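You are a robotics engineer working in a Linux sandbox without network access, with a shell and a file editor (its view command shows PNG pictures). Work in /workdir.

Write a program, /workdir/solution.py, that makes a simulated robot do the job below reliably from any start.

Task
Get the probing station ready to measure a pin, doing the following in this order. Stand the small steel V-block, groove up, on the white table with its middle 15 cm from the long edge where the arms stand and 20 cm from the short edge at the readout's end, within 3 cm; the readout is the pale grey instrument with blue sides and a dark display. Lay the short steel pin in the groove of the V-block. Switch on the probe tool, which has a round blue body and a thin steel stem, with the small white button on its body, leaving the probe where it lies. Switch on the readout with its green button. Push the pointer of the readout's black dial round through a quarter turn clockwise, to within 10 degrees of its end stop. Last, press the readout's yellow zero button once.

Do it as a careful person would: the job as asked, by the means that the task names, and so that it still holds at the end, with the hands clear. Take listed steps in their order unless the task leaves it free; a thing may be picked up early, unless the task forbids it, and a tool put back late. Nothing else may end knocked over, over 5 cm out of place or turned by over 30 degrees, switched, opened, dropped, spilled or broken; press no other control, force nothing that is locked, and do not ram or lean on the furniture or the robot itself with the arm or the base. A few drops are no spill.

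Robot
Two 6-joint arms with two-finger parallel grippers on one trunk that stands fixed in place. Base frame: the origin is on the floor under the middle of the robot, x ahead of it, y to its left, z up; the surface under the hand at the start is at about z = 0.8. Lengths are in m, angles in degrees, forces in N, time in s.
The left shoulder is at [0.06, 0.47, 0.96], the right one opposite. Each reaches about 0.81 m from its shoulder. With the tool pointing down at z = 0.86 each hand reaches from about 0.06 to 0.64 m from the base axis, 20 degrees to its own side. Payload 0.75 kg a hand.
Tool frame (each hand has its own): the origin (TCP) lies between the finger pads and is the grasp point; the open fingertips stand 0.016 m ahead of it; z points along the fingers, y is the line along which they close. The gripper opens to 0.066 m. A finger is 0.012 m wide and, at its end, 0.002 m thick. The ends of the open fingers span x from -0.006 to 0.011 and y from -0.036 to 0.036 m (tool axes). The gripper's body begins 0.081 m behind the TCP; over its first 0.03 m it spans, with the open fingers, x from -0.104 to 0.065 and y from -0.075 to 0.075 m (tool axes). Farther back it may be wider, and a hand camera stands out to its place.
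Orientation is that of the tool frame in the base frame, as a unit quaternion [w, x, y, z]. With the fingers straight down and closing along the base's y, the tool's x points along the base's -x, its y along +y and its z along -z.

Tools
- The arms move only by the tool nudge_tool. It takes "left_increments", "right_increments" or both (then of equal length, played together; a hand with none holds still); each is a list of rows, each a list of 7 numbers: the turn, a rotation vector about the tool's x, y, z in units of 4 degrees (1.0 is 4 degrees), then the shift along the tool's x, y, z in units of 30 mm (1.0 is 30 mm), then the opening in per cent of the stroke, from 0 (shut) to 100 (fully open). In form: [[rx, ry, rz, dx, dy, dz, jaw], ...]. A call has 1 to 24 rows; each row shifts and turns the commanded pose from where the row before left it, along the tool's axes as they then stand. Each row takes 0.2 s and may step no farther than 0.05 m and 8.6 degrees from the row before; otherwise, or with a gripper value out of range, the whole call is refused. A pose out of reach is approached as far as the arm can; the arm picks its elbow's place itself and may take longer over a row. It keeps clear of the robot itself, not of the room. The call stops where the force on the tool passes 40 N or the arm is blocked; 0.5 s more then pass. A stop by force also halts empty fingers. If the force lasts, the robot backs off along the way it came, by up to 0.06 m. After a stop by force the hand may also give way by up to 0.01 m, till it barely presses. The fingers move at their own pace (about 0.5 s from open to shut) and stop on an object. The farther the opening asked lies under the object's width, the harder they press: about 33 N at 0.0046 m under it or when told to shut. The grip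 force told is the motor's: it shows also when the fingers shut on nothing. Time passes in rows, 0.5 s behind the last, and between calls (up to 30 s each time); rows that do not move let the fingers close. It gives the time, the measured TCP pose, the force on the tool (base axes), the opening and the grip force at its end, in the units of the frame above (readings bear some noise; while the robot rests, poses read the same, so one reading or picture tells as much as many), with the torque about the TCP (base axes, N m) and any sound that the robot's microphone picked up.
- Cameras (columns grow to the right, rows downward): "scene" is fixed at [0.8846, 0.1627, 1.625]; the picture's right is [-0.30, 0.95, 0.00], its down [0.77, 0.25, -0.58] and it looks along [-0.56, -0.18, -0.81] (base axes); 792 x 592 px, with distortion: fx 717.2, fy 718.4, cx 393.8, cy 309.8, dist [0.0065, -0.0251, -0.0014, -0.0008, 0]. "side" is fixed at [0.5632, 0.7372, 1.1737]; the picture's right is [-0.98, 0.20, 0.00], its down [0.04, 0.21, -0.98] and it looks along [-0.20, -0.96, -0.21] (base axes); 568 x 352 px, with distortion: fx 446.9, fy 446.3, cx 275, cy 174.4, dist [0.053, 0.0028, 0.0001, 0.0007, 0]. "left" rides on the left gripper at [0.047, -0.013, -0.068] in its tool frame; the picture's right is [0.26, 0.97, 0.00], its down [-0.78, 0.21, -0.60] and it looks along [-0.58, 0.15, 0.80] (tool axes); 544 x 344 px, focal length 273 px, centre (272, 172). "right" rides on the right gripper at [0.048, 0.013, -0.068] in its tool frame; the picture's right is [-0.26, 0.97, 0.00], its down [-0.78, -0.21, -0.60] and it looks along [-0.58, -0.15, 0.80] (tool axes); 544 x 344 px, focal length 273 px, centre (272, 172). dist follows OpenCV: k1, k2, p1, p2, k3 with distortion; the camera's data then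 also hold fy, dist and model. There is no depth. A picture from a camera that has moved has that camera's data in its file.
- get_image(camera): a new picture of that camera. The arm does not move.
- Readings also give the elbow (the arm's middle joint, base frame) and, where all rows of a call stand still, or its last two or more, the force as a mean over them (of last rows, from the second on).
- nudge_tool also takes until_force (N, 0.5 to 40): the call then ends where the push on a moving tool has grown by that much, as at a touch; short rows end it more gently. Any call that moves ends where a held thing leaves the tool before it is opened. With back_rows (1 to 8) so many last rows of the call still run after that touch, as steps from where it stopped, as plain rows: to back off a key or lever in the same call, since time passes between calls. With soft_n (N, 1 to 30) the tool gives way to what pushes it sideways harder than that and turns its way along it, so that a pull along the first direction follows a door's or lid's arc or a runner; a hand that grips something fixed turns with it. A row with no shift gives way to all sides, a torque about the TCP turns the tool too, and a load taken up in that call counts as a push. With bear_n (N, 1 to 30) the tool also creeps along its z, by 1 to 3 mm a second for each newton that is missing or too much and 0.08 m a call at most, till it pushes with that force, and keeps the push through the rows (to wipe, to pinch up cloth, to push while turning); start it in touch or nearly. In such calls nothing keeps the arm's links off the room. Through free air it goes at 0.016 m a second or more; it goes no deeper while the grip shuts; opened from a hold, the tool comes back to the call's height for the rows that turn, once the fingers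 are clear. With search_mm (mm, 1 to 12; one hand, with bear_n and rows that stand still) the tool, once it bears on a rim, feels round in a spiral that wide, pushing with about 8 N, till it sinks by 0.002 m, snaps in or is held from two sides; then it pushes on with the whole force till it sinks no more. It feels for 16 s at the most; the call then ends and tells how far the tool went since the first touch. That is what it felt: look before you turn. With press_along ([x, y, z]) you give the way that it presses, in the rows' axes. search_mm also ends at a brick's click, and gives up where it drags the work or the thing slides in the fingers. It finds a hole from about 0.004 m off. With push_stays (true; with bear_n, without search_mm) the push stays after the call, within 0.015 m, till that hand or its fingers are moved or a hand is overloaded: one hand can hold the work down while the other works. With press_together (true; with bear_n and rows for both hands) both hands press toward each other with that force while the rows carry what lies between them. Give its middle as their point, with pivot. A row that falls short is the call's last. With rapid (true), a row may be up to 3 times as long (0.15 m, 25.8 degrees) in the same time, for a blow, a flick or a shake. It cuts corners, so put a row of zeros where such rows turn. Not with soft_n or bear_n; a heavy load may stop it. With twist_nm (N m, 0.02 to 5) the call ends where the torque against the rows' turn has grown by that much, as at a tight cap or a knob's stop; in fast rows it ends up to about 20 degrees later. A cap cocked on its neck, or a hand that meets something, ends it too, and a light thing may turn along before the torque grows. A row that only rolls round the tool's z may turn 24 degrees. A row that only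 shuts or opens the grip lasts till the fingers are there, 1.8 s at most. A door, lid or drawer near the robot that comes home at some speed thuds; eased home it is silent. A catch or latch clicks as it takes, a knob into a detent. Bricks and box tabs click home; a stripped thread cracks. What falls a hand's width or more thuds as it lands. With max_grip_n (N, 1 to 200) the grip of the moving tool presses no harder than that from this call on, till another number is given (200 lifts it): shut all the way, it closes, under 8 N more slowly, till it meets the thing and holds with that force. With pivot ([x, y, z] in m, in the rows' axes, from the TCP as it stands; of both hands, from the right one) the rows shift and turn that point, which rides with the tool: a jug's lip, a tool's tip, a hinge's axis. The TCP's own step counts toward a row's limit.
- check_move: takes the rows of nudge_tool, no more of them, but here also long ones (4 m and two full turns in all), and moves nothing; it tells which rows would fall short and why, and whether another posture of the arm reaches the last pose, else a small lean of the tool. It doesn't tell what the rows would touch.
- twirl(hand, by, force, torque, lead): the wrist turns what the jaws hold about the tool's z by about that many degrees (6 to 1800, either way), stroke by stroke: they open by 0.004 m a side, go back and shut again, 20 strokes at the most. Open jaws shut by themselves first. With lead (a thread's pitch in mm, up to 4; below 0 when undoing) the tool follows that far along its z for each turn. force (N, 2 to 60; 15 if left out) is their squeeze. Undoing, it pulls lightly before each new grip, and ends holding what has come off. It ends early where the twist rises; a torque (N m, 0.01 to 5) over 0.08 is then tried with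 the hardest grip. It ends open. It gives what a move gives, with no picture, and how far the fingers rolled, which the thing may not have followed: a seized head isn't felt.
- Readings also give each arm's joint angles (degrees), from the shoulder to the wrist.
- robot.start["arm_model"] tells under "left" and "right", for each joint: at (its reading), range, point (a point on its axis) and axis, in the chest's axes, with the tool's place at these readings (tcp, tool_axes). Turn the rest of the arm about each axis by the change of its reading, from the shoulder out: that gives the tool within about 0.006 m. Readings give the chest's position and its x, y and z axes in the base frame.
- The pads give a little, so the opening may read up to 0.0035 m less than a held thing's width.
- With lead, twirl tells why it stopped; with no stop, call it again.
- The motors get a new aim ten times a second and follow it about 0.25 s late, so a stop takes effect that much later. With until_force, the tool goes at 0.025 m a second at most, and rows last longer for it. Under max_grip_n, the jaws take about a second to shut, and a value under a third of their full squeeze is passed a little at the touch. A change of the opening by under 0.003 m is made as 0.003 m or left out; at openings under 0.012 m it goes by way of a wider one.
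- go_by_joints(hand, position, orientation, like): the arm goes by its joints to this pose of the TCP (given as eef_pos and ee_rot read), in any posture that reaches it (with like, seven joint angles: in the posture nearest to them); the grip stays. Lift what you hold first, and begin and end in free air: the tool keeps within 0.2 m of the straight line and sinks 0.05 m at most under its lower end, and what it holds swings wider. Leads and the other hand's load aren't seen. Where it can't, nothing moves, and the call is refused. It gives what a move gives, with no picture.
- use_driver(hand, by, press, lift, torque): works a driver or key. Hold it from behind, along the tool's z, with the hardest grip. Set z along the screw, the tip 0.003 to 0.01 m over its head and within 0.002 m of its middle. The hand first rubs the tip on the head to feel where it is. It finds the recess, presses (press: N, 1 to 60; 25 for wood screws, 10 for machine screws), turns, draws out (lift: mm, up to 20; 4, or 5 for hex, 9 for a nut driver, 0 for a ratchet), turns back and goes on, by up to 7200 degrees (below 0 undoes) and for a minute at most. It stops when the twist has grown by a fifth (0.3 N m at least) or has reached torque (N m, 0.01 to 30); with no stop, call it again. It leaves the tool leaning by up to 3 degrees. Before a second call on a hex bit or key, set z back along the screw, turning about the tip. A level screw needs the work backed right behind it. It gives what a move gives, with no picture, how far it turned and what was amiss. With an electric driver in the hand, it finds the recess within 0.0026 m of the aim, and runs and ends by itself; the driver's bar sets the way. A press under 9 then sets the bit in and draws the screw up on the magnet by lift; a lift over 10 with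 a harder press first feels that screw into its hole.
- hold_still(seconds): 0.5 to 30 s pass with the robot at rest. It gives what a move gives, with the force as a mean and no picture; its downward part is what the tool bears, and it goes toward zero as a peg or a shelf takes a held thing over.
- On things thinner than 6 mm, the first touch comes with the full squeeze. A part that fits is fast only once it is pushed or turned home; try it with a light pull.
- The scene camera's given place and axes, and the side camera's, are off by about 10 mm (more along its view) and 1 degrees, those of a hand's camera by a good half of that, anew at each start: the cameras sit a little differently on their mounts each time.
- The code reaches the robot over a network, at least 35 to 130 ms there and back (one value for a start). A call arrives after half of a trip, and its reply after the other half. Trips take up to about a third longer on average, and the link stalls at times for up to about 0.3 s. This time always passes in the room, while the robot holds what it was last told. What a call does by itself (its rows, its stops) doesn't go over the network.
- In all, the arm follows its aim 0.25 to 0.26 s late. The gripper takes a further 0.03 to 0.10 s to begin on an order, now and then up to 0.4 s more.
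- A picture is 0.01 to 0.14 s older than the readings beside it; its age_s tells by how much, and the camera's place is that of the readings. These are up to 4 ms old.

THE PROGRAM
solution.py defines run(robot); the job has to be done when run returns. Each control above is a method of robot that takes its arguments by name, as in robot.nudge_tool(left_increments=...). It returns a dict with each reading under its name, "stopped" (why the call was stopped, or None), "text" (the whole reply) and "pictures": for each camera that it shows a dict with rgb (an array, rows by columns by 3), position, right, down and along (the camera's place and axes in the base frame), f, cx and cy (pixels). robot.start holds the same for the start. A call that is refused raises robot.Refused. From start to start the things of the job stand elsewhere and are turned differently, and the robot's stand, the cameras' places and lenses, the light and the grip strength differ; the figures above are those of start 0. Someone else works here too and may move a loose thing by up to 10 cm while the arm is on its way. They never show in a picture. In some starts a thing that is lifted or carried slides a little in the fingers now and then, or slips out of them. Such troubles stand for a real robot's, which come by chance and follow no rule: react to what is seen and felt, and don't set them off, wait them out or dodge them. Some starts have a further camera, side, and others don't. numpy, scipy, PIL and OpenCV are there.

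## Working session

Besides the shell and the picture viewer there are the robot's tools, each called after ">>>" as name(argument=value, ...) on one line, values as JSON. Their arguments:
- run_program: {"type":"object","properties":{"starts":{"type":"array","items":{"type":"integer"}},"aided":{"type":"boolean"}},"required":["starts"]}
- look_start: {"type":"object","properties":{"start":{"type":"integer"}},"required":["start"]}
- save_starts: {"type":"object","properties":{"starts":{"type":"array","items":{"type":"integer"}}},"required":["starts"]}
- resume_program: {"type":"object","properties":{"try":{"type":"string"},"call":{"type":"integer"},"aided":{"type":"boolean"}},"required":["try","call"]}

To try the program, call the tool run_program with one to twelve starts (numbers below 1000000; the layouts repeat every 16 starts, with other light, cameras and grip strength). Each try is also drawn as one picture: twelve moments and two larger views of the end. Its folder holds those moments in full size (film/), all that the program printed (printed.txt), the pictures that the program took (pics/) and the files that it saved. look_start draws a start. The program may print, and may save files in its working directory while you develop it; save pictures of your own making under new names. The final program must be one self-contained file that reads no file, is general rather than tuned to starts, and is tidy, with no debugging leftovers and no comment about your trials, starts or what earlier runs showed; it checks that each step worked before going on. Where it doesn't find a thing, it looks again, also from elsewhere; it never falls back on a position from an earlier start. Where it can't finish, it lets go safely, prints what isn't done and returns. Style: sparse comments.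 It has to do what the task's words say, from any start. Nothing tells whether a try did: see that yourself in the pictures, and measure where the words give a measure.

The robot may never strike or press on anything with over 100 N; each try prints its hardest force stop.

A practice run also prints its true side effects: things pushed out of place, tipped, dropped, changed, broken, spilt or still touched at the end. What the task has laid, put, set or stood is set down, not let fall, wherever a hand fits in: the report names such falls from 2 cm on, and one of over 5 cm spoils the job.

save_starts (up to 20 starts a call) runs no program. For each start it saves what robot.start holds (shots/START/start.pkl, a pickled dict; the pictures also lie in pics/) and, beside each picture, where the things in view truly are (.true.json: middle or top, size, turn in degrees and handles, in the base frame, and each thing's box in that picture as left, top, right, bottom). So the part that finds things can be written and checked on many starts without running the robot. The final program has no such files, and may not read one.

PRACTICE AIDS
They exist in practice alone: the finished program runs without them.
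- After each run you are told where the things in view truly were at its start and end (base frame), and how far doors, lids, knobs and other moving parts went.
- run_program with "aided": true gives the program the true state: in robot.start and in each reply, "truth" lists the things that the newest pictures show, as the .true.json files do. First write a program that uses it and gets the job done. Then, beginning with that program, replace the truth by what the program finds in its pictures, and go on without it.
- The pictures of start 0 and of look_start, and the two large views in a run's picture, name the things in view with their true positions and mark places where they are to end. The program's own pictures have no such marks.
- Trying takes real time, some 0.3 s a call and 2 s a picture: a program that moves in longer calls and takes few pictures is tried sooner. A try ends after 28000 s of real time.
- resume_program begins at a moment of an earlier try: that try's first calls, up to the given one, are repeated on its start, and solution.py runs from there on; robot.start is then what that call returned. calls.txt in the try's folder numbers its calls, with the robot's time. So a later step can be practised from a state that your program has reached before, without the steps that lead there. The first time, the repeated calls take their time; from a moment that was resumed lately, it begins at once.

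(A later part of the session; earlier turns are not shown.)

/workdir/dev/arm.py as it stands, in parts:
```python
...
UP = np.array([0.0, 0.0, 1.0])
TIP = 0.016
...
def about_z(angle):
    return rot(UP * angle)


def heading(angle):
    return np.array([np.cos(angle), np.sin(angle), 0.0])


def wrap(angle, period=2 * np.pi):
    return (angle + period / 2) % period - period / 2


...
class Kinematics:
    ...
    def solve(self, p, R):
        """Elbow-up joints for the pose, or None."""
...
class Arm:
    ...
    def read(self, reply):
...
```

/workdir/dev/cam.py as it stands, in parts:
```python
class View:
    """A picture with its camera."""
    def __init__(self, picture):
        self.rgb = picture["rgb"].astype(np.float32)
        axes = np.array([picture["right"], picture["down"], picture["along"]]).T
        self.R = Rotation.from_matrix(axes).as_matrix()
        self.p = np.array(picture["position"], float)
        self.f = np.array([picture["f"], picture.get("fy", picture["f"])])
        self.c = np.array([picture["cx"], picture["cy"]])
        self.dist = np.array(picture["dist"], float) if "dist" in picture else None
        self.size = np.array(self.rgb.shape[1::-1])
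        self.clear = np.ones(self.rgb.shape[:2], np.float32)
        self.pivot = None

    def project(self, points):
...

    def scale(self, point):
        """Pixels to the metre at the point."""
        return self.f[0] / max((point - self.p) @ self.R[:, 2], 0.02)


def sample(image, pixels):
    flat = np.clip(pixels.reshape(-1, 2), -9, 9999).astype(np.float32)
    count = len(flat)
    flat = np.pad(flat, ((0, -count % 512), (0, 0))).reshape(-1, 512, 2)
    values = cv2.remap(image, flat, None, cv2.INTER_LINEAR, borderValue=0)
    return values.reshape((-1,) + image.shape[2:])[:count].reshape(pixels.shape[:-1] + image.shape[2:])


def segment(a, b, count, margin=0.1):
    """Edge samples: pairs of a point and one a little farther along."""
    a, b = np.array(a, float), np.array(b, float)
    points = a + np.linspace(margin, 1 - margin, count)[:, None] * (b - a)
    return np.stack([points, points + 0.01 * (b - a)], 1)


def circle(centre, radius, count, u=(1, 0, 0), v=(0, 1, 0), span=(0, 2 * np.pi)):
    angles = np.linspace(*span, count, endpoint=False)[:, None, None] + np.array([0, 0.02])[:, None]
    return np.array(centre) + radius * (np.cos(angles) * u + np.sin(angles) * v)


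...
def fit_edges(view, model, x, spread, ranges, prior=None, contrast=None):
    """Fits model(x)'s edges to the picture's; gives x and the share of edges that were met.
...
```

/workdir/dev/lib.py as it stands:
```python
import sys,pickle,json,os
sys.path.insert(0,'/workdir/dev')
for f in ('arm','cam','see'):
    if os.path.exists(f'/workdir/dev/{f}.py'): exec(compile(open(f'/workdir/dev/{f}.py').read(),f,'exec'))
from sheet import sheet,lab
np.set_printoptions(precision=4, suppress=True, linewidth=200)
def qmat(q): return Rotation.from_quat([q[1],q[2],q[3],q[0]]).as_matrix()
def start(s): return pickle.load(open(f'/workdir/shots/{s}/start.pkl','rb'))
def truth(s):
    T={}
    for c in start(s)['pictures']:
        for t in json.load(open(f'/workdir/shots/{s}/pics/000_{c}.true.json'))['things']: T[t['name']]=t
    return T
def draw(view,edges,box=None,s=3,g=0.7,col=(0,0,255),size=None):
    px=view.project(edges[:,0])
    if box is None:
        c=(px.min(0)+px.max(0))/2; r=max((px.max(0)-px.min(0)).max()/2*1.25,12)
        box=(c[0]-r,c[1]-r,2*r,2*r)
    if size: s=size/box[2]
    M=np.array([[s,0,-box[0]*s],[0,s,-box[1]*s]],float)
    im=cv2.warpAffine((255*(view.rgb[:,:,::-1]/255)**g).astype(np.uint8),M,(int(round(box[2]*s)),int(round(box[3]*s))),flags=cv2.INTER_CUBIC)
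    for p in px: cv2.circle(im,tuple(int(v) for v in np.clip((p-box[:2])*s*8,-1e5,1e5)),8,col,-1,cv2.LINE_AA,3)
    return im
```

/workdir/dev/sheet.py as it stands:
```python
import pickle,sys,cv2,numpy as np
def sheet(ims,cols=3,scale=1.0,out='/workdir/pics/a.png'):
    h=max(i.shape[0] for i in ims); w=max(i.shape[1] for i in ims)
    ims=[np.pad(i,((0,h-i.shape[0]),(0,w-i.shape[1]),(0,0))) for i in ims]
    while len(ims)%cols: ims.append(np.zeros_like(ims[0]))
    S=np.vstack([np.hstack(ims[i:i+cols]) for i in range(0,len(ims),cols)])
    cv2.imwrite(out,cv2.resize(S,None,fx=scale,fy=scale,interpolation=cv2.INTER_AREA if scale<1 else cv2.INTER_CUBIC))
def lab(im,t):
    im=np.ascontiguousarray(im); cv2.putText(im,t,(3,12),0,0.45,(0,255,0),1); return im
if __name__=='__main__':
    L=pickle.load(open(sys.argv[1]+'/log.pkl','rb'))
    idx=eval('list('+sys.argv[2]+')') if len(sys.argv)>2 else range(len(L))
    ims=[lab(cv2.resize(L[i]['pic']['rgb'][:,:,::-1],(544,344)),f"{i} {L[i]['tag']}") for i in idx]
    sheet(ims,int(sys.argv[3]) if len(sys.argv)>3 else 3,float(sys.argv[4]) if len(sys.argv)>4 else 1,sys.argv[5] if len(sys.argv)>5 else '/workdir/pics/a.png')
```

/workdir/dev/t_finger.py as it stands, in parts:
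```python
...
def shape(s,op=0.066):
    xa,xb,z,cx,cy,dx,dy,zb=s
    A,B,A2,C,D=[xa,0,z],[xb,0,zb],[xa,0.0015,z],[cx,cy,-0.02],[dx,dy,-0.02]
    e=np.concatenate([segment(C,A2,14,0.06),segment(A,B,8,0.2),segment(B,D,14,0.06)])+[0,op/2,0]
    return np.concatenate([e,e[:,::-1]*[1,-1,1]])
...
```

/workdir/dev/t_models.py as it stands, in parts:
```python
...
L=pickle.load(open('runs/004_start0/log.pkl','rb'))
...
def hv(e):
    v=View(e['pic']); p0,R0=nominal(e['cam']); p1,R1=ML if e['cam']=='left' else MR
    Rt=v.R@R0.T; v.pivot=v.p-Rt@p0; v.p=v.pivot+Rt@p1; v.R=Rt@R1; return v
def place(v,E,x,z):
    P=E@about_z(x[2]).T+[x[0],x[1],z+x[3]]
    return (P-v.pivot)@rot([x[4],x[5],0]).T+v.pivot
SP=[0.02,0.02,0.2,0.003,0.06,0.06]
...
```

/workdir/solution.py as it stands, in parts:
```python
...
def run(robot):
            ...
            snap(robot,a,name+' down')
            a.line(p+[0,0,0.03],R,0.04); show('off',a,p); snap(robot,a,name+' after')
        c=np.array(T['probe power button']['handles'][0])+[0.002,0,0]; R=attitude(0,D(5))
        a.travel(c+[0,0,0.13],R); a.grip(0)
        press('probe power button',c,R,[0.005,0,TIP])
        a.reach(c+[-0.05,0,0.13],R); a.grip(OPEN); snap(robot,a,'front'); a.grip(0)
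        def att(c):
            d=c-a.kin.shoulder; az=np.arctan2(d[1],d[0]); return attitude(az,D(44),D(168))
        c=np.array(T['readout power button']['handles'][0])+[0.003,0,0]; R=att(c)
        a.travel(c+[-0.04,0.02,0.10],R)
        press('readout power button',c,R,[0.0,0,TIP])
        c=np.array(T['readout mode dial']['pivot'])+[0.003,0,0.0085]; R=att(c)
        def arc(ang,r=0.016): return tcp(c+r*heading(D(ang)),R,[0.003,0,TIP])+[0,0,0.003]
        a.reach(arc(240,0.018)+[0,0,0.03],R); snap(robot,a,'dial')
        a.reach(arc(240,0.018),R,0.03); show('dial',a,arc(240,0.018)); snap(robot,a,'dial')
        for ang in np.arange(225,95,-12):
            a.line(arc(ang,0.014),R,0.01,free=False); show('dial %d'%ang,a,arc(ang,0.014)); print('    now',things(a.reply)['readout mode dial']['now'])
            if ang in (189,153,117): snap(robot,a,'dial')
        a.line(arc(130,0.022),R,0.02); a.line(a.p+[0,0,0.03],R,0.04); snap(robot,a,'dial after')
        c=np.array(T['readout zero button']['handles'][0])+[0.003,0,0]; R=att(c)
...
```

```bash
cd /workdir; cat > dev/see.py <<'E'


TABLE = 0.8
BLOCK = np.array([0.050, 0.040, 0.032])
APEX = 0.0175
PIN_RADIUS, PIN_LENGTH = 0.004, 0.040


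class Top:
    """A picture redrawn from above on the level z; columns run along `yaw`."""

    def __init__(self, view, z, centre, radius, step, yaw=0.0):
        self.half, self.step = int(radius / step), step
        self.origin, self.axes = np.r_[centre[:2], z], about_z(yaw)
        ticks = np.arange(2 * self.half + 1)
        self.points = self.point(*np.meshgrid(ticks, ticks))
        pixels = view.project(self.points)
        blur = np.clip(0.4 * step * view.scale(self.origin), 0.5, 2.0)
        rgb = sample(cv2.GaussianBlur(view.rgb, (0, 0), blur), pixels)
        self.clear = cv2.erode(sample(view.clear, pixels), np.ones((5, 5))) > 0.99
        self.log = np.log((rgb + 8) / (view.white + 8)).astype(np.float32)
        self.light = self.log.mean(2)

    def point(self, column, row):
        local = np.stack([column - self.half, row - self.half, 0 * row], -1)
        return self.origin + self.step * local @ self.axes.T

    def slope(self, blur):
        smooth = cv2.GaussianBlur(self.light, (0, 0), blur)
        return [cv2.Sobel(smooth, -1, *d) / 8 * self.clear for d in ((1, 0), (0, 1))]

    def spot(self, image, inner, outer):
        """Means over a disc and over a ring round each pixel."""
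        n = int(outer[1] / self.step) + 1
        r = np.hypot(*np.mgrid[-n:n + 1, -n:n + 1]) * self.step
        clear = self.clear.astype(np.float32)
        kernels = [k / k.sum() for k in (1.0 * (r <= inner), 1.0 * ((r >= outer[0]) & (r <= outer[1])))]
        return [cv2.filter2D(image * clear, -1, k) / np.maximum(cv2.filter2D(clear, -1, k), 0.3) for k in kernels]


def block_model():
    """Edge samples of the V-block, groove along x, with the normals of the faces that show them."""
    l, w, h = BLOCK[0] / 2, BLOCK[1] / 2, BLOCK[2]
    profile = np.array([(0, -w, 0), (0, -w, h), (0, 0.006 - w, h), (0, 0, APEX),
                        (0, w - 0.006, h), (0, w, h), (0, w, 0)])
    sides = np.roll(profile, -1, 0) - profile
    normals = np.cross([1, 0, 0], sides)
    edges, faces = [], []
    for i, corner in enumerate(profile):
        parts = [(segment(corner - [l, 0, 0], corner + [l, 0, 0], 12), normals[i - 1])]
        for end in np.array([[l, 0, 0], [-l, 0, 0]]):
            count = max(2, int(np.linalg.norm(sides[i]) / 0.004))
            parts.append((segment(corner + end, corner + end + sides[i], count, 0.15), end))
        for samples, other in parts:
            edges.append(samples)
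            faces += [(normals[i], other)] * len(samples)
    return np.concatenate(edges), np.array(faces)


BLOCK_EDGES, BLOCK_FACES = block_model()


def block_outline(eye):
    facing = ((eye - BLOCK_EDGES[:, :1]) * BLOCK_FACES).sum(-1) > 0
    x, y, z = np.abs(BLOCK_EDGES[:, 0]).T
    hollow = (x < BLOCK[0] / 2 - 1e-4) & (y < 1e-4)
    return BLOCK_EDGES[np.where(hollow, facing.all(1), facing.any(1))]


def pin_outline(eye):
    axis, end = UP * PIN_RADIUS, np.array([PIN_LENGTH / 2, 0, 0])
    side = np.cross([1, 0, 0], eye - axis)
    side *= PIN_RADIUS / np.linalg.norm(side)
    lines = [segment(axis + k * side - end, axis + k * side + end, 12, 0.05) for k in (-0.9, 0, 0.9)]
    ends = [segment(axis + k * end - side, axis + k * end + side, 4, 0.25) for k in (-1, 1)]
    return np.concatenate(lines + ends)


def steel_field(top):
    """Edge directions (angles doubled), what is not bare table, and what is not steel."""
    dx, dy = top.slope(0.7)
    power = dx ** 2 + dy ** 2 + 0.025 ** 2
    colour = np.ptp(top.log, axis=2)
    busy = np.maximum((dx ** 2 + dy ** 2) / power, np.clip((-top.light - 0.6) / 0.3, 0, 1))
    foreign = np.clip(np.maximum((colour - 0.45) / 0.3, (-top.light - 1.2) / 0.4), 0, 1)
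    field = np.dstack([(dx ** 2 - dy ** 2) / power, 2 * dx * dy / power, busy, foreign])
    field[~top.clear] = 0, 0, 0.3, 0.3
    return field.astype(np.float32)


def stencil(view, outline, place, top, size):
    """What steel_field should look like round a thing at (x, y, yaw, z)."""
    turn, origin = about_z(place[2]), np.array([place[0], place[1], place[3]])
    points = outline((view.p - origin) @ turn) @ turn.T + origin
    flat = view.p + (points - view.p) * (top.origin[2] - view.p[2]) / np.minimum(points[..., 2:] - view.p[2], -1e-3)
    pixels = (flat - origin)[..., :2] / top.step + size
    angle = 2 * np.arctan2(*(pixels[:, 1] - pixels[:, 0]).T[::-1])
    at = np.clip(pixels[:, 0].round().astype(np.int32), 0, 2 * size)
    result = np.zeros((2 * size + 1, 2 * size + 1, 4), np.float32)
    np.add.at(result[..., :2], (at[:, 1], at[:, 0]), -np.stack([np.cos(angle), np.sin(angle)], 1) / len(at))
    outside = cv2.fillConvexPoly(np.ones(result.shape[:2], np.uint8), cv2.convexHull(at), 0)
    gap = cv2.distanceTransform(outside, cv2.DIST_L2, 3) * top.step
    for channel, zone in ((2, (gap > 0.005) & (gap < 0.010)), (3, gap == 0)):
        result[zone, channel] = -1 / max(zone.sum(), 1)
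    return result


def scan(view, outline, centre, radius, z=TABLE, yaws=np.radians(np.arange(0, 180, 7.5))):
    """Places (score, x, y, yaw) near the centre where the outline fits the picture, best first."""
    middle = z + outline(UP)[..., 2].mean()
    step, size = 0.0012, 50
    cell = int(np.clip(0.1 * (view.p[2] - z), 0.01, max(radius, 0.01)) / step)
    count = int(np.ceil(radius / (2 * cell * step) - 0.5))
    top = Top(view, middle, centre, ((2 * count + 1) * cell + size + 2) * step, step)
    field, found = steel_field(top), []
    for row in top.half + 2 * cell * np.arange(-count, count + 1):
        for column in top.half + 2 * cell * np.arange(-count, count + 1):
            patch = field[row - cell - size:row + cell + size + 1, column - cell - size:column + cell + size + 1]
            core = np.s_[row - cell - 8:row + cell + 9, column - cell - 8:column + cell + 9]
            if (top.clear[core] & (top.light[core] > -0.7) & (field[core][..., 2] > 0.5)).sum() < 20:
                continue
            x, y, _ = top.point(column, row)
            scores = np.array([cv2.matchTemplate(patch, stencil(view, outline, (x, y, yaw, z), top, size),
                                                 cv2.TM_CCORR) for yaw in yaws])
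            k, i, j = np.unravel_index(scores.argmax(), scores.shape)
            found.append((scores.max(), *top.point(column + j - cell, row + i - cell)[:2], yaws[k]))
    kept = []
    for item in sorted(found, reverse=True):
        if all(np.hypot(item[1] - other[1], item[2] - other[2]) > 0.025 for other in kept):
            kept.append(item)
    return np.array(kept).reshape(-1, 4)
E
python3 - <<'E'
s=open('/workdir/dev/cam.py').read()
s=s.replace("""        self.pivot = None
""","""        self.pivot = self.p
        light = self.rgb.mean(2)
        low, high = np.percentile(light, [80, 95])
        self.white = self.rgb[(light >= low) & (light <= high)].mean(0)
""")
open('/workdir/dev/cam.py','w').write(s)
E
cat > dev/t_scan.py <<'E'
exec(open('/workdir/dev/lib.py').read())
import time
cv2.setNumThreads(1)
for s in eval(sys.argv[1]):
    v=View(start(s)['pictures']['scene']); T=truth(s); out=f'{s:2d}'
    for name,o in (('vee block',block_outline),('steel dowel pin',pin_outline)):
        t0=time.time(); r=scan(v,o,np.array([0.5,0]),0.4); c=np.array(T[name]['centre'][:2])
        d=np.linalg.norm(r[:,1:3]-c,axis=1); k=np.flatnonzero(d<0.04); k=k[0] if len(k) else -1
        oth=[i for i in range(len(r)) if i!=k][0]
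        out+=f" | rank {k} sc {r[k,0]:.2f} err {((r[k,1:3]-c)*1000).round(0)} yaw {np.degrees(wrap(r[k,3]-np.radians(T[name]['yaw']+90),np.pi)):.0f} other {r[oth,0]:.2f} {r[oth,1:3].round(2)} {time.time()-t0:.1f}s"
    print(out,flush=True)
E
export OMP_NUM_THREADS=1 OPENBLAS_NUM_THREADS=1; (python3 dev/t_scan.py 'range(8)' > /tmp/o1 &  python3 dev/t_scan.py 'range(8,16)' > /tmp/o2; wait); cat /tmp/o1 /tmp/o2
```

```text
 0 | rank 0 sc 0.20 err [13. -9.] yaw 5 other 0.16 [0.29 0.23] 3.3s | rank 5 sc 0.25 err [ 14. -12.] yaw -15 other 0.29 [0.41 0.27] 3.2s
 1 | rank 0 sc 0.34 err [25. 15.] yaw 0 other 0.23 [ 0.43 -0.15] 3.4s | rank 3 sc 0.35 err [29. 16.] yaw -7 other 0.40 [0.76 0.02] 3.2s
 2 | rank 0 sc 0.21 err [-12. -16.] yaw -4 other 0.19 [0.26 0.24] 3.9s | rank 7 sc 0.26 err [-14. -16.] yaw -7 other 0.40 [0.72 0.1 ] 3.6s
 3 | rank 0 sc 0.30 err [-18.  -1.] yaw 1 other 0.11 [0.68 0.23] 2.9s | rank 6 sc 0.25 err [-23.  -3.] yaw -7 other 0.47 [0.7  0.23] 2.8s
 4 | rank 0 sc 0.33 err [-12. -32.] yaw -6 other 0.15 [ 0.31 -0.06] 4.1s | rank 11 sc 0.24 err [-11. -21.] yaw 0 other 0.49 [ 0.69 -0.03] 4.0s
 5 | rank -1 sc -0.28 err [-343. -461.] yaw -83 other 0.18 [0.62 0.39] 3.3s | rank -1 sc -0.19 err [-309. -209.] yaw -7 other 0.44 [0.63 0.4 ] 3.4s
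 6 | rank 0 sc 0.19 err [-20.  -2.] yaw -2 other 0.16 [ 0.31 -0.06] 3.6s | rank 3 sc 0.32 err [-20.  -8.] yaw 0 other 0.44 [0.73 0.3 ] 3.7s
 7 | rank 0 sc 0.20 err [4. 5.] yaw -1 other 0.16 [ 0.56 -0.09] 3.6s | rank 1 sc 0.35 err [8. 3.] yaw 8 other 0.39 [0.68 0.35] 3.5s
 8 | rank 0 sc 0.26 err [-4. -6.] yaw 2 other 0.19 [ 0.32 -0.06] 2.9s | rank 1 sc 0.38 err [-6. -9.] yaw 0 other 0.43 [0.79 0.16] 3.1s
 9 | rank 0 sc 0.22 err [-5. -0.] yaw 2 other 0.18 [ 0.34 -0.04] 4.2s | rank 5 sc 0.29 err [-7. -5.] yaw 0 other 0.41 [0.39 0.2 ] 4.2s
10 | rank 0 sc 0.47 err [-3. 13.] yaw 2 other 0.13 [0.38 0.02] 4.0s | rank 2 sc 0.32 err [-3. 11.] yaw 0 other 0.44 [0.74 0.29] 3.7s
11 | rank 0 sc 0.24 err [2. 6.] yaw 0 other 0.20 [ 0.35 -0.03] 3.1s | rank 1 sc 0.35 err [1. 7.] yaw 0 other 0.43 [ 0.44 -0.01] 3.0s
12 | rank 0 sc 0.26 err [ 15. -20.] yaw -1 other 0.21 [0.79 0.37] 4.5s | rank -1 sc -0.49 err [-75. 206.] yaw -90 other 0.44 [0.74 0.24] 4.5s
13 | rank 0 sc 0.28 err [-28. -18.] yaw 0 other 0.20 [0.25 0.31] 4.2s | rank 1 sc 0.38 err [-35. -11.] yaw -7 other 0.45 [0.38 0.23] 4.8s
14 | rank 0 sc 0.28 err [-26.   6.] yaw -3 other 0.17 [ 0.32 -0.03] 2.9s | rank 1 sc 0.42 err [-31.  12.] yaw 0 other 0.43 [0.67 0.09] 3.2s
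15 | rank 0 sc 0.39 err [ 6. 10.] yaw -3 other 0.12 [0.37 0.21] 2.9s | rank -1 sc -0.22 err [ 104. -292.] yaw -83 other 0.42 [ 0.37 -0.02] 3.3s
```

```bash
cd /workdir; cat > /tmp/s2.py <<'E'
exec(open('/workdir/dev/lib.py').read())
ims=[]
for s in (0,2,3,4,5,12,13,15):
    v=View(start(s)['pictures']['scene']); T=truth(s)
    c=(np.array(T['vee block']['centre'])+np.array(T['steel dowel pin']['centre']))/2
    t=Top(v,0.81,c,0.14,0.0012); f=steel_field(t)
    u=np.clip(128+t.log*60,0,255).astype(np.uint8); bg=(cv2.medianBlur(u,91).astype(np.float32)-128)/60
    d=np.abs(t.log-bg).max(2)
    a=np.clip(np.exp(t.log)*200,0,255).astype(np.uint8)[:,:,::-1]
    g=lambda x:cv2.cvtColor(np.clip(x*255,0,255).astype(np.uint8),cv2.COLOR_GRAY2BGR)
    ims+=[lab(a,str(s)),g(f[...,2]),g(f[...,3]),g(d/0.4)]
sheet(ims,8,1)
E
python3 /tmp/s2.py
```

```text
(no output)
```

View /workdir/pics/a.png

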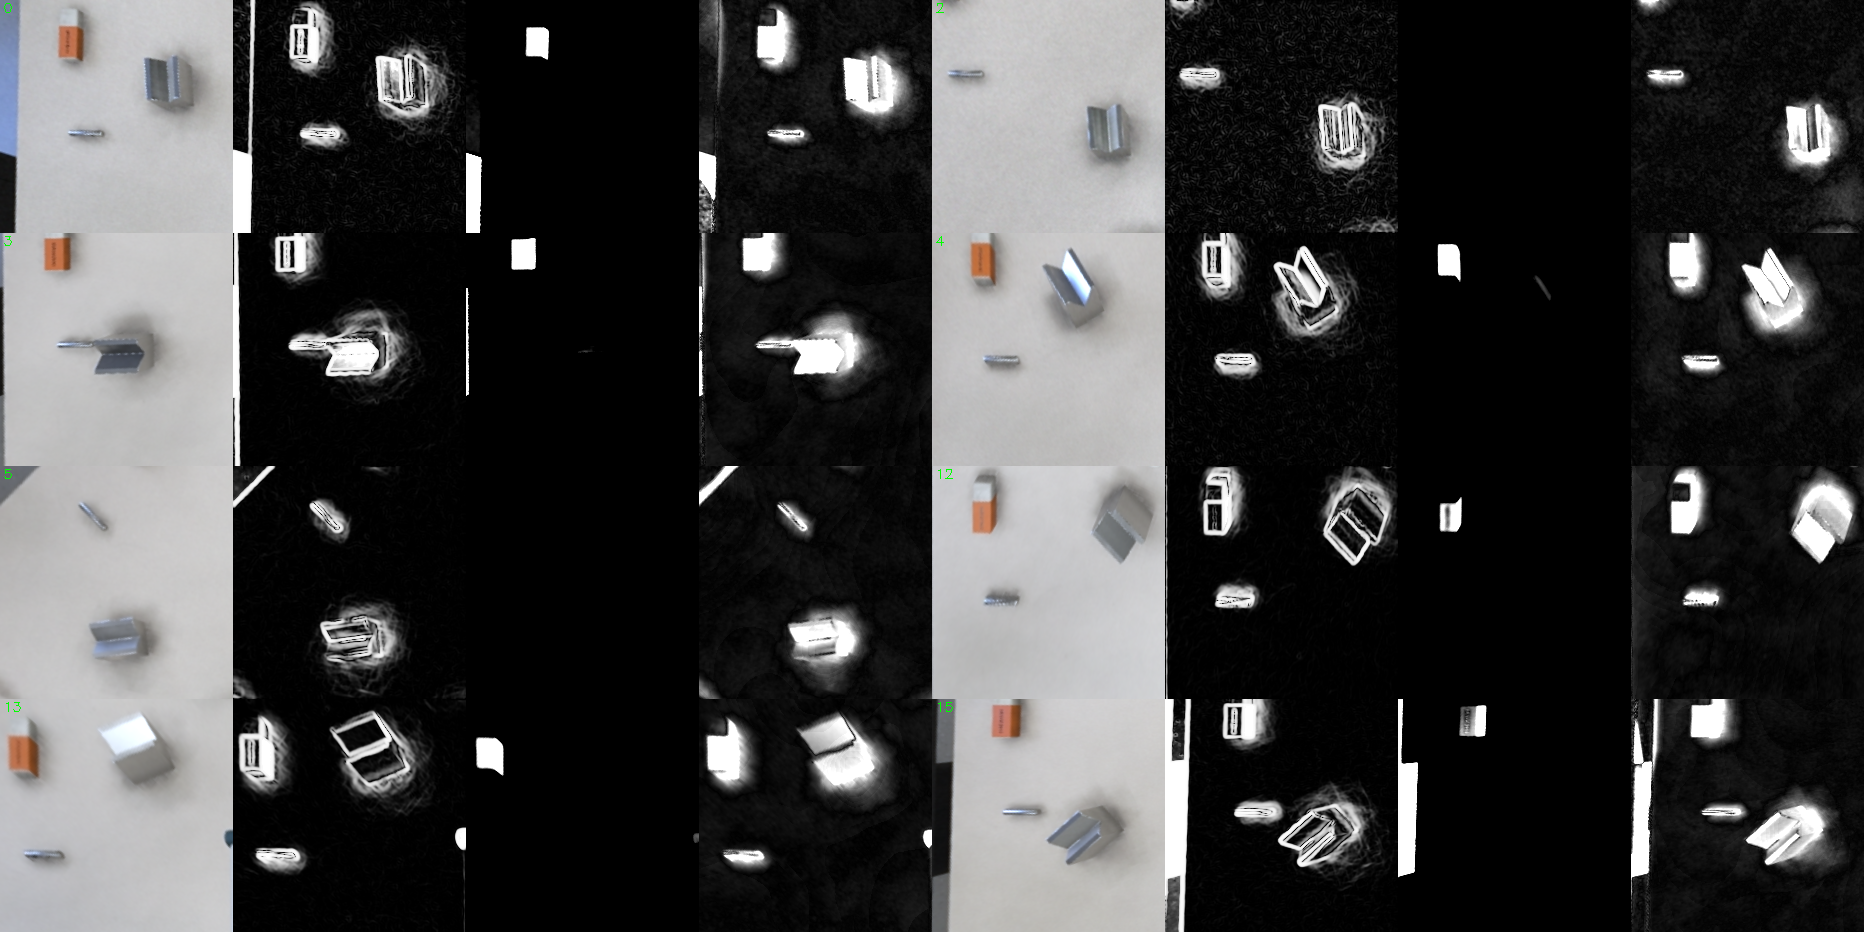

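```bash
cd /workdir; python3 - <<'E'
s=open('/workdir/dev/see.py').read()
a=s.index('def steel_field'); b=s.index('def stencil')
s=s[:a]+'''def steel_field(top):
    """Edge directions (angles doubled), what is not bare table, and what is not steel."""
    dx, dy = top.slope(0.7)
    ridge = cv2.Canny((1000 * dx).astype(np.int16), (1000 * dy).astype(np.int16), 8, 8, L2gradient=True) > 0
    power = dx ** 2 + dy ** 2
    edges = np.dstack([dx ** 2 - dy ** 2, 2 * dx * dy]) * (ridge / (power + 0.022 ** 2))[..., None]
    edges = 2.5 * cv2.GaussianBlur(edges, (0, 0), 1.0)
    edges /= np.maximum(np.linalg.norm(edges, axis=2, keepdims=True), 1)
    busy = np.maximum(ridge * np.clip(np.sqrt(power) / 0.03 - 1, 0, 1), np.clip(-0.3 - 0.5 * top.light, 0, 0.2))
    foreign = np.maximum((np.ptp(top.log, axis=2) - 0.45) / 0.3, (-top.light - 1.2) / 0.4)
    field = np.dstack([edges, busy, np.clip(foreign, 0, 1)]).astype(np.float32)
    field[~top.clear] = 0, 0, 0.03, 0.2
    return field


'''+s[b:]
s=s.replace('''    for channel, zone in ((2, (gap > 0.005) & (gap < 0.010)), (3, gap == 0)):
        result[zone, channel] = -1 / max(zone.sum(), 1)
''','''    ring = (gap > 0.006) & (gap < 0.014)
    result[ring, 2] = -700 / max(ring.sum(), 1) / np.sqrt((gap == 0).sum()) / 7
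    result[gap == 0, 3] = -1 / (gap == 0).sum()
''')
s=s.replace("(field[core][..., 2] > 0.5)).sum() < 20","(np.abs(field[core][..., :2]).max(2) > 0.3)).sum() < 20")
open('/workdir/dev/see.py','w').write(s)
E
export OMP_NUM_THREADS=1 OPENBLAS_NUM_THREADS=1; (python3 dev/t_scan.py 'range(8)' > /tmp/o1 &  python3 dev/t_scan.py 'range(8,16)' > /tmp/o2; wait); cat /tmp/o1 /tmp/o2
```

```text
 0 | rank 0 sc 0.45 err [13. -9.] yaw 5 other 0.22 [0.29 0.23] 3.0s | rank 0 sc 0.55 err [ 13. -11.] yaw 0 other 0.30 [0.56 0.02] 3.1s
 1 | rank 0 sc 0.50 err [26. 15.] yaw 0 other 0.33 [ 0.77 -0.39] 3.2s | rank 0 sc 0.49 err [28. 14.] yaw 0 other 0.30 [ 0.71 -0.06] 3.0s
 2 | rank 0 sc 0.50 err [-12. -17.] yaw -4 other 0.27 [0.31 0.29] 3.7s | rank 0 sc 0.54 err [-13. -16.] yaw 0 other 0.28 [ 0.57 -0.01] 3.8s
 3 | rank 0 sc 0.48 err [-18.  -1.] yaw 1 other 0.18 [0.72 0.1 ] 3.1s | rank 0 sc 0.44 err [-24.   1.] yaw 0 other 0.30 [0.39 0.2 ] 2.9s
 4 | rank 0 sc 0.57 err [-12. -30.] yaw 2 other 0.18 [ 0.69 -0.32] 4.0s | rank 0 sc 0.48 err [-12. -27.] yaw -7 other 0.31 [ 0.68 -0.02] 3.7s
 5 | rank 0 sc 0.39 err [-12.  -4.] yaw -0 other 0.20 [0.62 0.39] 3.1s | rank 0 sc 0.52 err [-10.  -8.] yaw 8 other 0.36 [0.51 0.32] 3.7s
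 6 | rank 0 sc 0.45 err [-20.  -2.] yaw -2 other 0.26 [0.54 0.31] 3.5s | rank 1 sc 0.35 err [-23.  -5.] yaw -7 other 0.37 [0.68 0.19] 3.5s
 7 | rank 0 sc 0.56 err [4. 6.] yaw -1 other 0.19 [0.74 0.37] 3.5s | rank 0 sc 0.56 err [4. 4.] yaw 8 other 0.37 [0.53 0.38] 3.7s
 8 | rank 0 sc 0.50 err [-4. -5.] yaw 2 other 0.22 [0.26 0.26] 2.7s | rank 0 sc 0.44 err [-5. -4.] yaw 0 other 0.33 [0.66 0.31] 2.8s
 9 | rank 0 sc 0.47 err [-4. -0.] yaw 2 other 0.18 [ 0.34 -0.03] 3.7s | rank 0 sc 0.59 err [-7. -2.] yaw 0 other 0.38 [0.39 0.2 ] 3.7s
10 | rank 0 sc 0.60 err [-3. 13.] yaw 2 other 0.16 [ 0.4 -0.4] 3.9s | rank 0 sc 0.49 err [-7. 14.] yaw 0 other 0.28 [ 0.7  -0.37] 3.8s
11 | rank 0 sc 0.48 err [2. 5.] yaw 0 other 0.18 [ 0.34 -0.03] 2.9s | rank 0 sc 0.57 err [0. 7.] yaw 0 other 0.26 [ 0.32 -0.29] 3.1s
12 | rank 0 sc 0.49 err [ 14. -21.] yaw -1 other 0.23 [0.79 0.37] 4.2s | rank 1 sc 0.41 err [ 17. -29.] yaw 8 other 0.42 [0.75 0.29] 4.2s
13 | rank 0 sc 0.46 err [-28. -18.] yaw 0 other 0.23 [0.49 0.33] 4.0s | rank 0 sc 0.59 err [-31. -13.] yaw 0 other 0.32 [0.52 0.1 ] 4.0s
14 | rank 0 sc 0.49 err [-26.   6.] yaw -3 other 0.19 [ 0.31 -0.02] 3.1s | rank 0 sc 0.67 err [-31.  12.] yaw 0 other 0.29 [ 0.63 -0.44] 3.2s
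15 | rank 0 sc 0.57 err [ 6. 10.] yaw -3 other 0.17 [ 0.33 -0.07] 3.2s | rank 0 sc 0.58 err [ 4. 10.] yaw 0 other 0.29 [0.39 0.22] 3.3s
```

```bash
cd /workdir; cat >> dev/see.py <<'E'


# The readout's frame: origin under the dial's middle, x toward its back, y toward the green button.
PANEL = 0.915
GREEN, YELLOW = np.array([-0.005, 0.113, 0.005]), np.array([-0.005, 0.065, 0.005])
CASE = np.array([[-0.064, -0.087, TABLE - PANEL], [0.120, 0.171, 0.005]])
PROBE_BUTTON = 0.867


def find_panel(view, centre, radius):
    """Score, x, y and yaw of the readout, from its row of green, yellow and black controls."""
    top = Top(view, PANEL + 0.005, centre, radius, 0.002)
    red, green, blue = np.moveaxis(top.log, 2, 0)
    pale = np.clip(top.spot(top.light, 0, (0.026, 0.032))[1] / 0.4 + 2.5, 0, 1) * top.clear
    marks = []
    for image, inner, outer, unit in ((-top.light, 0.013, (0.028, 0.036), 1.0),
                                      (green - red, 0.008, (0.013, 0.018), 0.3),
                                      ((red + green) / 2 - blue, 0.008, (0.013, 0.018), 0.4)):
        inside, around = top.spot(image, inner, outer)
        marks.append((pale * np.tanh(np.maximum(inside - around, 0) / unit)).astype(np.float32))
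    rows, columns = np.nonzero(marks[0] > 0.4)
    if not len(rows):
        return np.zeros(4)
    yaws = np.radians(np.arange(-180, 180, 1.5))
    score = marks[0][rows, columns][:, None]
    for mark, offset in zip(marks[1:], (GREEN, YELLOW)):
        shifts = np.array([about_z(yaw) @ offset for yaw in yaws])[:, :2] / top.step
        score = score * sample(mark, np.stack([columns, rows], 1)[:, None] + shifts)
    k, turn = np.unravel_index(score.argmax(), score.shape)
    return np.r_[np.cbrt(score.max()), top.point(columns[k], rows[k])[:2], yaws[turn]]


def find_probe(view, centre, radius):
    """Score and place of a pale button set in a blue band."""
    top = Top(view, PROBE_BUTTON, centre, radius, 0.001 if radius > 0.1 else 0.0005)
    red, green, blue = np.moveaxis(top.log, 2, 0)
    tint = np.clip(np.minimum(blue - red, 2 * (green - red)) / 0.8, 0, 1) * (blue > -1.6)
    inside, around = top.spot(tint.astype(np.float32), 0.005, (0.007, 0.010))
    bright = np.clip(top.spot(top.light, 0.005, (0.007, 0.010))[0] / 0.5 + 2.5, 0, 1)
    score = (around - inside) * bright * top.clear
    row, column = np.unravel_index(score.argmax(), score.shape)
    return score.max(), top.point(column, row)


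def find_corner(view, centre, radius, yaw, slack):
    """The table's corner at the readout's end: (point, yaw of the inward normal, whether seen).

    Where the short edge is out of sight, the point is where the long edge leaves the picture.
    """
    step = radius / 200
    best = (0,)
    for turn in yaw + np.radians(np.arange(-slack, slack + 0.1, 0.5)):
        top = Top(view, TABLE, centre, radius, step, turn)
        table = ((top.light > -0.6) & (np.ptp(top.log, axis=2) < 0.25)).astype(np.float32)
        dx, dy = [np.clip(d / 0.06, -1, 1) for d in top.slope(1.0)]
        support = dx * np.roll(table, -5, 1)
        if support.sum(0).max() > best[0]:
            best = (support.sum(0).max(), turn, top, support, -dy * np.roll(table, 5, 0))
    if best[0] < 15:
        return None
    _, turn, top, support, ends = best
    column = int(support.sum(0).argmax())
    along = support[:, column] - 0.5 * top.clear[:, column]
    last = int(np.argmax(np.cumsum(along) * top.clear[:, column]))
    window = slice(max(last - 12, 0), last + 13)
    across = ends[window, column + 3:column + 60].sum(1)
    if across.max() < 6:
        return top.point(column, last), turn, False
    return top.point(column, window.start + int(across.argmax())), turn, True
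E
python3 - <<'E'
s=open('/workdir/dev/cam.py').read()
s=s.replace('''    def scale(self, point):''','''    def hide(self, points, margin=0):
        """Leaves out the part of the picture that these points span."""
        hull = cv2.convexHull(np.clip(self.project(points), -3000, 3000).astype(np.int32))
        cv2.fillConvexPoly(self.clear, hull, 0)
        cv2.polylines(self.clear, [hull], True, 0, 2 * margin + 1)

    def scale(self, point):''')
open('/workdir/dev/cam.py','w').write(s)
E
cat > dev/t_scene.py <<'E'
exec(open('/workdir/dev/lib.py').read())
import time
cv2.setNumThreads(1)
for s in eval(sys.argv[1]):
    v=View(start(s)['pictures']['scene']); T=truth(s); out=f'{s:2d}'
    t0=time.time()
    d=np.array(T['readout mode dial']['centre']); g=np.array(T['readout power button']['centre'])
    yaw=np.radians(round(np.degrees(np.arctan2(*(g-d)[1::-1])-np.arctan2(0.113,-0.005))/45)*45)
    r=find_panel(v,np.array([0.5,0]),0.55)
    out+=f" panel {r[0]:.2f} err {((r[1:3]-d[:2])*1000).round(0)} {np.degrees(wrap(r[3]-yaw)):.1f}"
    c=find_corner(v,r[1:3]-0.25*heading(r[3])[:2],0.5,r[3],5)
    ct=d+about_z(yaw)@[0.23-0.652,0.28-0.078,0]
    out+=f" | corner {c and (((c[0]-ct)[:2]*1000).round(0),round(np.degrees(wrap(c[1]-yaw)),1),c[2])}"
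    p=find_probe(v,np.array([0.5,0]),0.45)
    out+=f" | probe {p[0]:.2f} {((p[1]-T['probe power button']['centre'])[:2]*1000).round(0)} {time.time()-t0:.1f}s"
    print(out.replace('array','').replace('np.float64',''),flush=True)
E
export OMP_NUM_THREADS=1 OPENBLAS_NUM_THREADS=1; (python3 dev/t_scene.py 'range(28)' > /tmp/o1 &  python3 dev/t_scene.py 'range(28,56)' > /tmp/o2; wait); cat /tmp/o1 /tmp/o2
```

```text
 0 panel 0.92 err [  4. -10.] 0.0 | corner (([  8., -21.]), (1.5), True) | probe 0.87 [  7. -12.] 1.1s
 1 panel 0.94 err [18.  8.] 1.5 | corner (([27.,  2.]), (1.0), True) | probe 0.88 [17.  8.] 1.1s
 2 panel 0.92 err [-12. -16.] -1.5 | corner (([-13., -15.]), (-0.5), True) | probe 0.87 [ -9. -15.] 1.1s
 3 panel 0.89 err [-14.  -8.] -1.5 | corner (([-18.,   1.]), (-0.5), True) | probe 0.75 [-14.  -4.] 1.0s
 4 panel 0.93 err [ -8. -16.] 0.0 | corner (([ -9., -21.]), (-0.5), True) | probe 0.88 [ -8. -19.] 1.1s
 5 panel 0.87 err [-9.  3.] 0.0 | corner (([-22.,  -8.]), (0.5), True) | probe 0.71 [-12.   2.] 1.0s
 6 panel 0.89 err [-16.   0.] 1.5 | corner (([-28.,   1.]), (1.0), True) | probe 0.63 [-20.   2.] 1.0s
 7 panel 0.73 err [-1.  7.] 0.0 | corner (([ 2., -1.]), (1.0), True) | probe 0.60 [-2.  7.] 1.1s
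 8 panel 0.91 err [ -2. -10.] 1.5 | corner (([-50.,  78.]), (-1.0), True) | probe 0.65 [-4. -7.] 1.1s
 9 panel 0.89 err [-6. -2.] 0.0 | corner (([-12.,  -6.]), (1.5), True) | probe 0.83 [-8.  0.] 1.1s
10 panel 0.88 err [-2. 14.] 1.5 | corner (([-11.,  12.]), (1.0), True) | probe 0.68 [-6. 15.] 1.1s
11 panel 0.89 err [-2.  2.] -1.5 | corner (([3., 0.]), (0.5), True) | probe 0.79 [3. 4.] 1.1s
12 panel 0.89 err [ 14. -24.] 1.5 | corner (([ 23., -36.]), (-0.5), True) | probe 0.41 [ 13. -29.] 1.0s
13 panel 0.94 err [-12.   2.] 0.0 | corner (([-33.,   2.]), (-0.5), True) | probe 0.80 [-17.   1.] 1.1s
14 panel 0.88 err [-16.   6.] -1.5 | corner (([-23.,  14.]), (-1.0), True) | probe 0.71 [-17.   9.] 1.1s
15 panel 0.71 err [12.  8.] 1.5 | corner (([ 1., 12.]), (1.5), True) | probe 0.68 [ 5. 12.] 1.1s
16 panel 0.92 err [-12.  12.] 1.5 | corner (([-17.,  14.]), (0.5), True) | probe 0.43 [-14.  13.] 1.0s
17 panel 0.92 err [2. 8.] -1.5 | corner (([8., 7.]), (1.0), True) | probe 0.82 [ 7. 10.] 1.0s
18 panel 0.90 err [  8. -10.] -1.5 | corner (([20., -4.]), (-1.5), True) | probe 0.55 [13. -7.] 1.0s
19 panel 0.94 err [ 6. 10.] -1.5 | corner (([17., 13.]), (-0.5), True) | probe 0.88 [11. 11.] 1.1s
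20 panel 0.90 err [ 4. 16.] -1.5 | corner (([ 0., 20.]), (-0.5), True) | probe 0.72 [ 4. 18.] 1.1s
21 panel 0.82 err [-11.   1.] -1.5 | corner (([-25.,  -4.]), (-0.5), True) | probe 0.70 [-17.   0.] 1.1s
22 panel 0.86 err [ 10. -20.] -1.5 | corner (([ 25., -25.]), (0.0), True) | probe 0.78 [ 15. -20.] 1.0s
23 panel 0.91 err [  1. -13.] -1.5 | corner (([  8., -14.]), (0.0), True) | probe 0.71 [  2. -12.] 1.1s
24 panel 0.92 err [8. 6.] 1.5 | corner (([-5.,  3.]), (1.5), True) | probe 0.80 [3. 7.] 1.2s
25 panel 0.90 err [ -4. -12.] -1.5 | corner (([ -1., -12.]), (-1.0), True) | probe 0.87 [ -2. -11.] 1.1s
26 panel 0.90 err [ -6. -12.] 1.5 | corner (([-10., -12.]), (-0.5), True) | probe 0.72 [ -9. -10.] 1.0s
27 panel 0.93 err [-16.  12.] -1.5 | corner (([-17.,   6.]), (1.0), True) | probe 0.89 [-13.  11.] 1.0s
28 panel 0.83 err [ 10. -12.] -1.5 | corner (([ 30., -19.]), (0.5), True) | probe 0.55 [ 18. -12.] 1.1s
29 panel 0.91 err [-14.   8.] 0.0 | corner (([-23.,   5.]), (1.0), True) | probe 0.48 [-15.   7.] 1.1s
30 panel 0.91 err [ 22. -16.] 0.0 | corner (([ 27., -14.]), (-1.5), True) | probe 0.51 [ 23. -15.] 1.1s
31 panel 0.94 err [-6.  4.] -1.5 | corner (([16., -4.]), (0.0), True) | probe 0.85 [3. 2.] 1.1s
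32 panel 0.93 err [-4. 14.] -1.5 | corner (([-22.,  21.]), (0.0), True) | probe 0.81 [-7. 17.] 1.1s
33 panel 0.92 err [2. 0.] -1.5 | corner (([ 8., -6.]), (1.0), True) | probe 0.89 [ 7. -1.] 1.1s
34 panel 0.88 err [-4. 22.] 0.0 | corner (([-11.,  24.]), (1.0), True) | probe 0.77 [-5. 25.] 1.1s
35 panel 0.94 err [-10. -20.] -1.5 | corner (([ -8., -25.]), (0.0), True) | probe 0.90 [ -7. -22.] 1.1s
36 panel 0.89 err [-28.  12.] -1.5 | corner (([-42.,  23.]), (-0.5), True) | probe 0.76 [-30.  17.] 1.1s
37 panel 0.84 err [-3. -5.] 0.0 | corner (([ -4., -14.]), (0.5), True) | probe 0.67 [-4. -7.] 1.1s
38 panel 0.93 err [12.  6.] -1.5 | corner (([17.,  3.]), (0.0), True) | probe 0.80 [15.  6.] 1.1s
39 panel 0.85 err [-3. -1.] 1.5 | corner (([ 8., -4.]), (0.5), True) | probe 0.32 [-1. -5.] 1.1s
40 panel 0.90 err [ 4. -2.] -1.5 | corner (([ 2., -1.]), (0.5), True) | probe 0.70 [5. 1.] 1.1s
41 panel 0.86 err [-10. -16.] -1.5 | corner (([ -4., -15.]), (-0.5), True) | probe 0.48 [ -7. -14.] 1.1s
42 panel 0.90 err [-20.  12.] 0.0 | corner (([-39.,  17.]), (1.0), True) | probe 0.39 [-23.  13.] 1.2s
43 panel 0.89 err [-10. -14.] 1.5 | corner (([ -8., -20.]), (0.0), True) | probe 0.46 [-11. -16.] 1.1s
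44 panel 0.77 err [16.  4.] 1.5 | corner (([15.,  2.]), (-0.5), True) | probe 0.87 [14.  3.] 1.1s
45 panel 0.91 err [-14.  -6.] -1.5 | corner (([-6., -1.]), (-1.0), True) | probe 0.84 [-8. -4.] 1.1s
46 panel 0.90 err [  0. -18.] -1.5 | corner (([ 15., -19.]), (-1.5), True) | probe 0.82 [  5. -17.] 1.1s
47 panel 0.89 err [8. 6.] -1.5 | corner (([12.,  3.]), (1.0), True) | probe 0.77 [13.  6.] 1.1s
48 panel 0.90 err [-26.  -4.] -1.5 | corner (([-20.,  -3.]), (-0.5), True) | probe 0.86 [-22.  -2.] 1.1s
49 panel 0.87 err [-4.  8.] -1.5 | corner (([-0., 19.]), (-0.5), True) | probe 0.79 [-2. 14.] 1.1s
50 panel 0.90 err [ 12. -24.] 1.5 | corner (([ 22., -35.]), (0.0), True) | probe 0.60 [ 14. -26.] 1.2s
51 panel 0.88 err [ -4. -32.] -1.5 | corner (([  4., -35.]), (-1.0), True) | probe 0.68 [ -1. -31.] 1.1s
52 panel 0.92 err [-10.  -2.] -1.5 | corner (([-7.,  3.]), (-1.0), True) | probe 0.87 [-7.  1.] 1.0s
53 panel 0.90 err [-3.  5.] 0.0 | corner (([5., 7.]), (0.0), True) | probe 0.76 [-2.  8.] 1.0s
54 panel 0.73 err [  6. -10.] -1.5 | corner (([12., -9.]), (-0.5), True) | probe 0.74 [ 8. -7.] 1.0s
55 panel 0.91 err [ 3. -7.] 1.5 | corner (([11., -4.]), (0.0), True) | probe 0.42 [ 4. -6.] 1.0s
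```

```bash
cd /workdir; python3 - <<'E'
s=open('/workdir/dev/see.py').read()
s=s.replace("table = ((top.light > -0.6) & (np.ptp(top.log, axis=2) < 0.25)).astype(np.float32)","table = np.clip(top.light / 0.25 + 2.2, 0, 1) * (np.ptp(top.log, axis=2) < 0.25)")
open('/workdir/dev/see.py','w').write(s)
E
cat > dev/t_models2.py <<'E'
src=open('/workdir/dev/t_models.py').read().split("if __name__")[0]; exec(src)
def hidef(v,e):
    Rt=e['R']
    for s in (-1,1):
        P=np.array([(0.010,0.0015,TIP),(0.010,0,TIP),(0,0,TIP),(-0.026,0.0068,-0.06),(0.0256,0.033,-0.06)])+[0,e['opening']/2,0]
        v.hide(v.pivot+(P*[1,s,1])@Rt.T,4)
def readout(s,eye,near=None):
    rb,hb,rd,hd,gu,gv,yv,c0,c1,ch,fu=s
    out=[];nears=[];C=[]
    for k,(c,r,h,n,w) in enumerate([((gu,gv),rb,hb,24,(1,0,0)),((gu,yv),rb,hb,24,(0,0,1)),((0,0),rd,hd,32,(.33,.33,.33))]):
        E=circle([c[0],c[1],h],r,n); nr=((E[:,0,:2]-c)*(eye[:2]-E[:,0,:2])).sum(1)>0
        if near is not None: nr=near[k]
        E[nr,:,2]=0; out.append(E); nears.append(nr); C+=[w]*n
    out+=[segment([-0.05,c0,ch],[0.10,c0,ch],20),segment([0.10,c1,ch],[-0.05,c1,ch],20)]; C+=[(-1,0,0)]*40
    return np.concatenate(out),nears,np.array(C,float)
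S=np.array([0.0105,0.005,0.017,0.005,-0.005,0.113,0.065,-0.073,0.157,0.0,0])
SS=np.array([2,2,2,2,0.3,0.2,0.2,4,4,2,0.5])*1e-3
I=list(range(12,19)); VV=[hv(L[i]) for i in I]
X=[];EY=[]
for v,i in zip(VV,I):
    hidef(v,L[i]); EY.append(v.p-[0.652,0.078,0.915])
    r=find_panel(v,np.array([0.652,0.12]),0.15); print(i,L[i]['opening'],r)
    X.append(np.r_[r[1:],0,0,0] if r[0]>0.5 else np.array([0.654,0.079,0,0,0,0]))
for it in range(8):
    N=len(S);H=np.diag(1/SS**2);b=np.zeros(N)
    for i,v in enumerate(VV):
        _,nr,C=readout(S,EY[i]); f=lambda x,S:place(v,readout(S,EY[i],nr)[0],x,0.915)
        X[i],q=fit_edges(v,lambda x:f(x,S),X[i],SP,[12,8,5] if it<3 else [3,2],prior=np.r_[X[i][:3],0,0,0],contrast=C)
        at,n,found,trust,J,move=fit_edges.last
        miss=found-J@move; w=2*trust/(1+(miss/(3 if it<3 else 1))**2)**2
        at=v.project(f(X[i],S)[:,0])
        Js=np.stack([((v.project(f(X[i],S+d)[:,0])-at)*n).sum(1)*1e5 for d in np.eye(N)*1e-5],1)
        A=J.T@(J*w[:,None])+np.eye(6); B=J.T@(Js*w[:,None]); ga=J.T@(w*miss)-np.r_[0,0,0,X[i][3:]]/SP
        H+=Js.T@(Js*w[:,None])-B.T@np.linalg.solve(A,B); b+=Js.T@(w*miss)-B.T@np.linalg.solve(A,ga)
        if it==7: print(X[i]*[1000,1000,57.3,1000,57.3,57.3],q)
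    S=S+np.linalg.solve(H,b)
print(S*1000,np.sqrt(np.diag(np.linalg.inv(H)))*1000)
for v in VV: v.rgb[...,2]+=40*(1-v.clear); v.rgb=np.clip(v.rgb,0,255)
sheet([draw(v,place(v,readout(S,e)[0],x,0.915),(0,0,544,344),1.1) for v,x,e in list(zip(VV,X,EY))[:6]],3)
E
python3 dev/t_models2.py
```

```text
calib right [ 6.5718  0.798   5.2829  0.0106  0.4718 -0.0139] 0.8894359314883198
calib right [6.5521 0.8655 5.3112 0.0352 0.4715 0.012 ] 1.0
calib right [6.5542 0.8596 5.3156 0.0336 0.4735 0.0084] 1.0
calib left [ 4.836   1.1433  0.5552 -0.088   0.1343 -0.0119] 0.5
calib left [ 5.0701  1.7084  1.781  -0.2654 -0.0563  0.4325] 0.8929401062153003
calib left [ 5.0415  1.7565  1.8093 -0.2722 -0.0213  0.4616] 1.0
12 0.066 [0.7076 0.656  0.082  0.0262]
13 0.066 [0.7484 0.656  0.084  0.0262]
14 0.066 [ 0.1626  0.612   0.016  -1.6232]
15 0.066 [ 0.464   0.706  -0.028   1.1519]
16 0.066 [0.2067 0.642  0.074  0.7854]
17 0.066 [0.1389 0.714  0.006  1.1781]
18 0.0 [ 0.3341  0.534  -0.024  -1.309 ]
[654.9226  80.3313  -0.1564   0.3911  -1.0805  -0.0834] 0.8207500016935455
[655.2545  80.5684  -0.071    0.604   -1.1545  -0.1365] 0.7823233421032245
[654.6981  80.4201  -0.2688   1.4715  -0.8966   0.0077] 0.7794156912201686
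[654.8363  80.8103  -0.1266   1.4249  -1.0416  -0.0648] 0.8
[653.6116  79.9395   0.1985   0.8786  -0.8199  -0.7269] 0.8166666666666667
[654.8779  80.3031   0.1605   1.1079  -0.9667  -0.4687] 0.6333333333333333
[655.0291  80.7001  -0.2027   1.7062  -0.9993   0.0485] 0.8612782325441876
[ 10.1483   3.5445  16.7118   5.4999  -5.1786 113.1823  64.9775 -68.1996 163.182   -2.0717   0.    ] [0.0661 0.3124 0.0974 0.4975 0.179  0.1771 0.1347 1.4378 0.512  0.9693 0.5   ]
```

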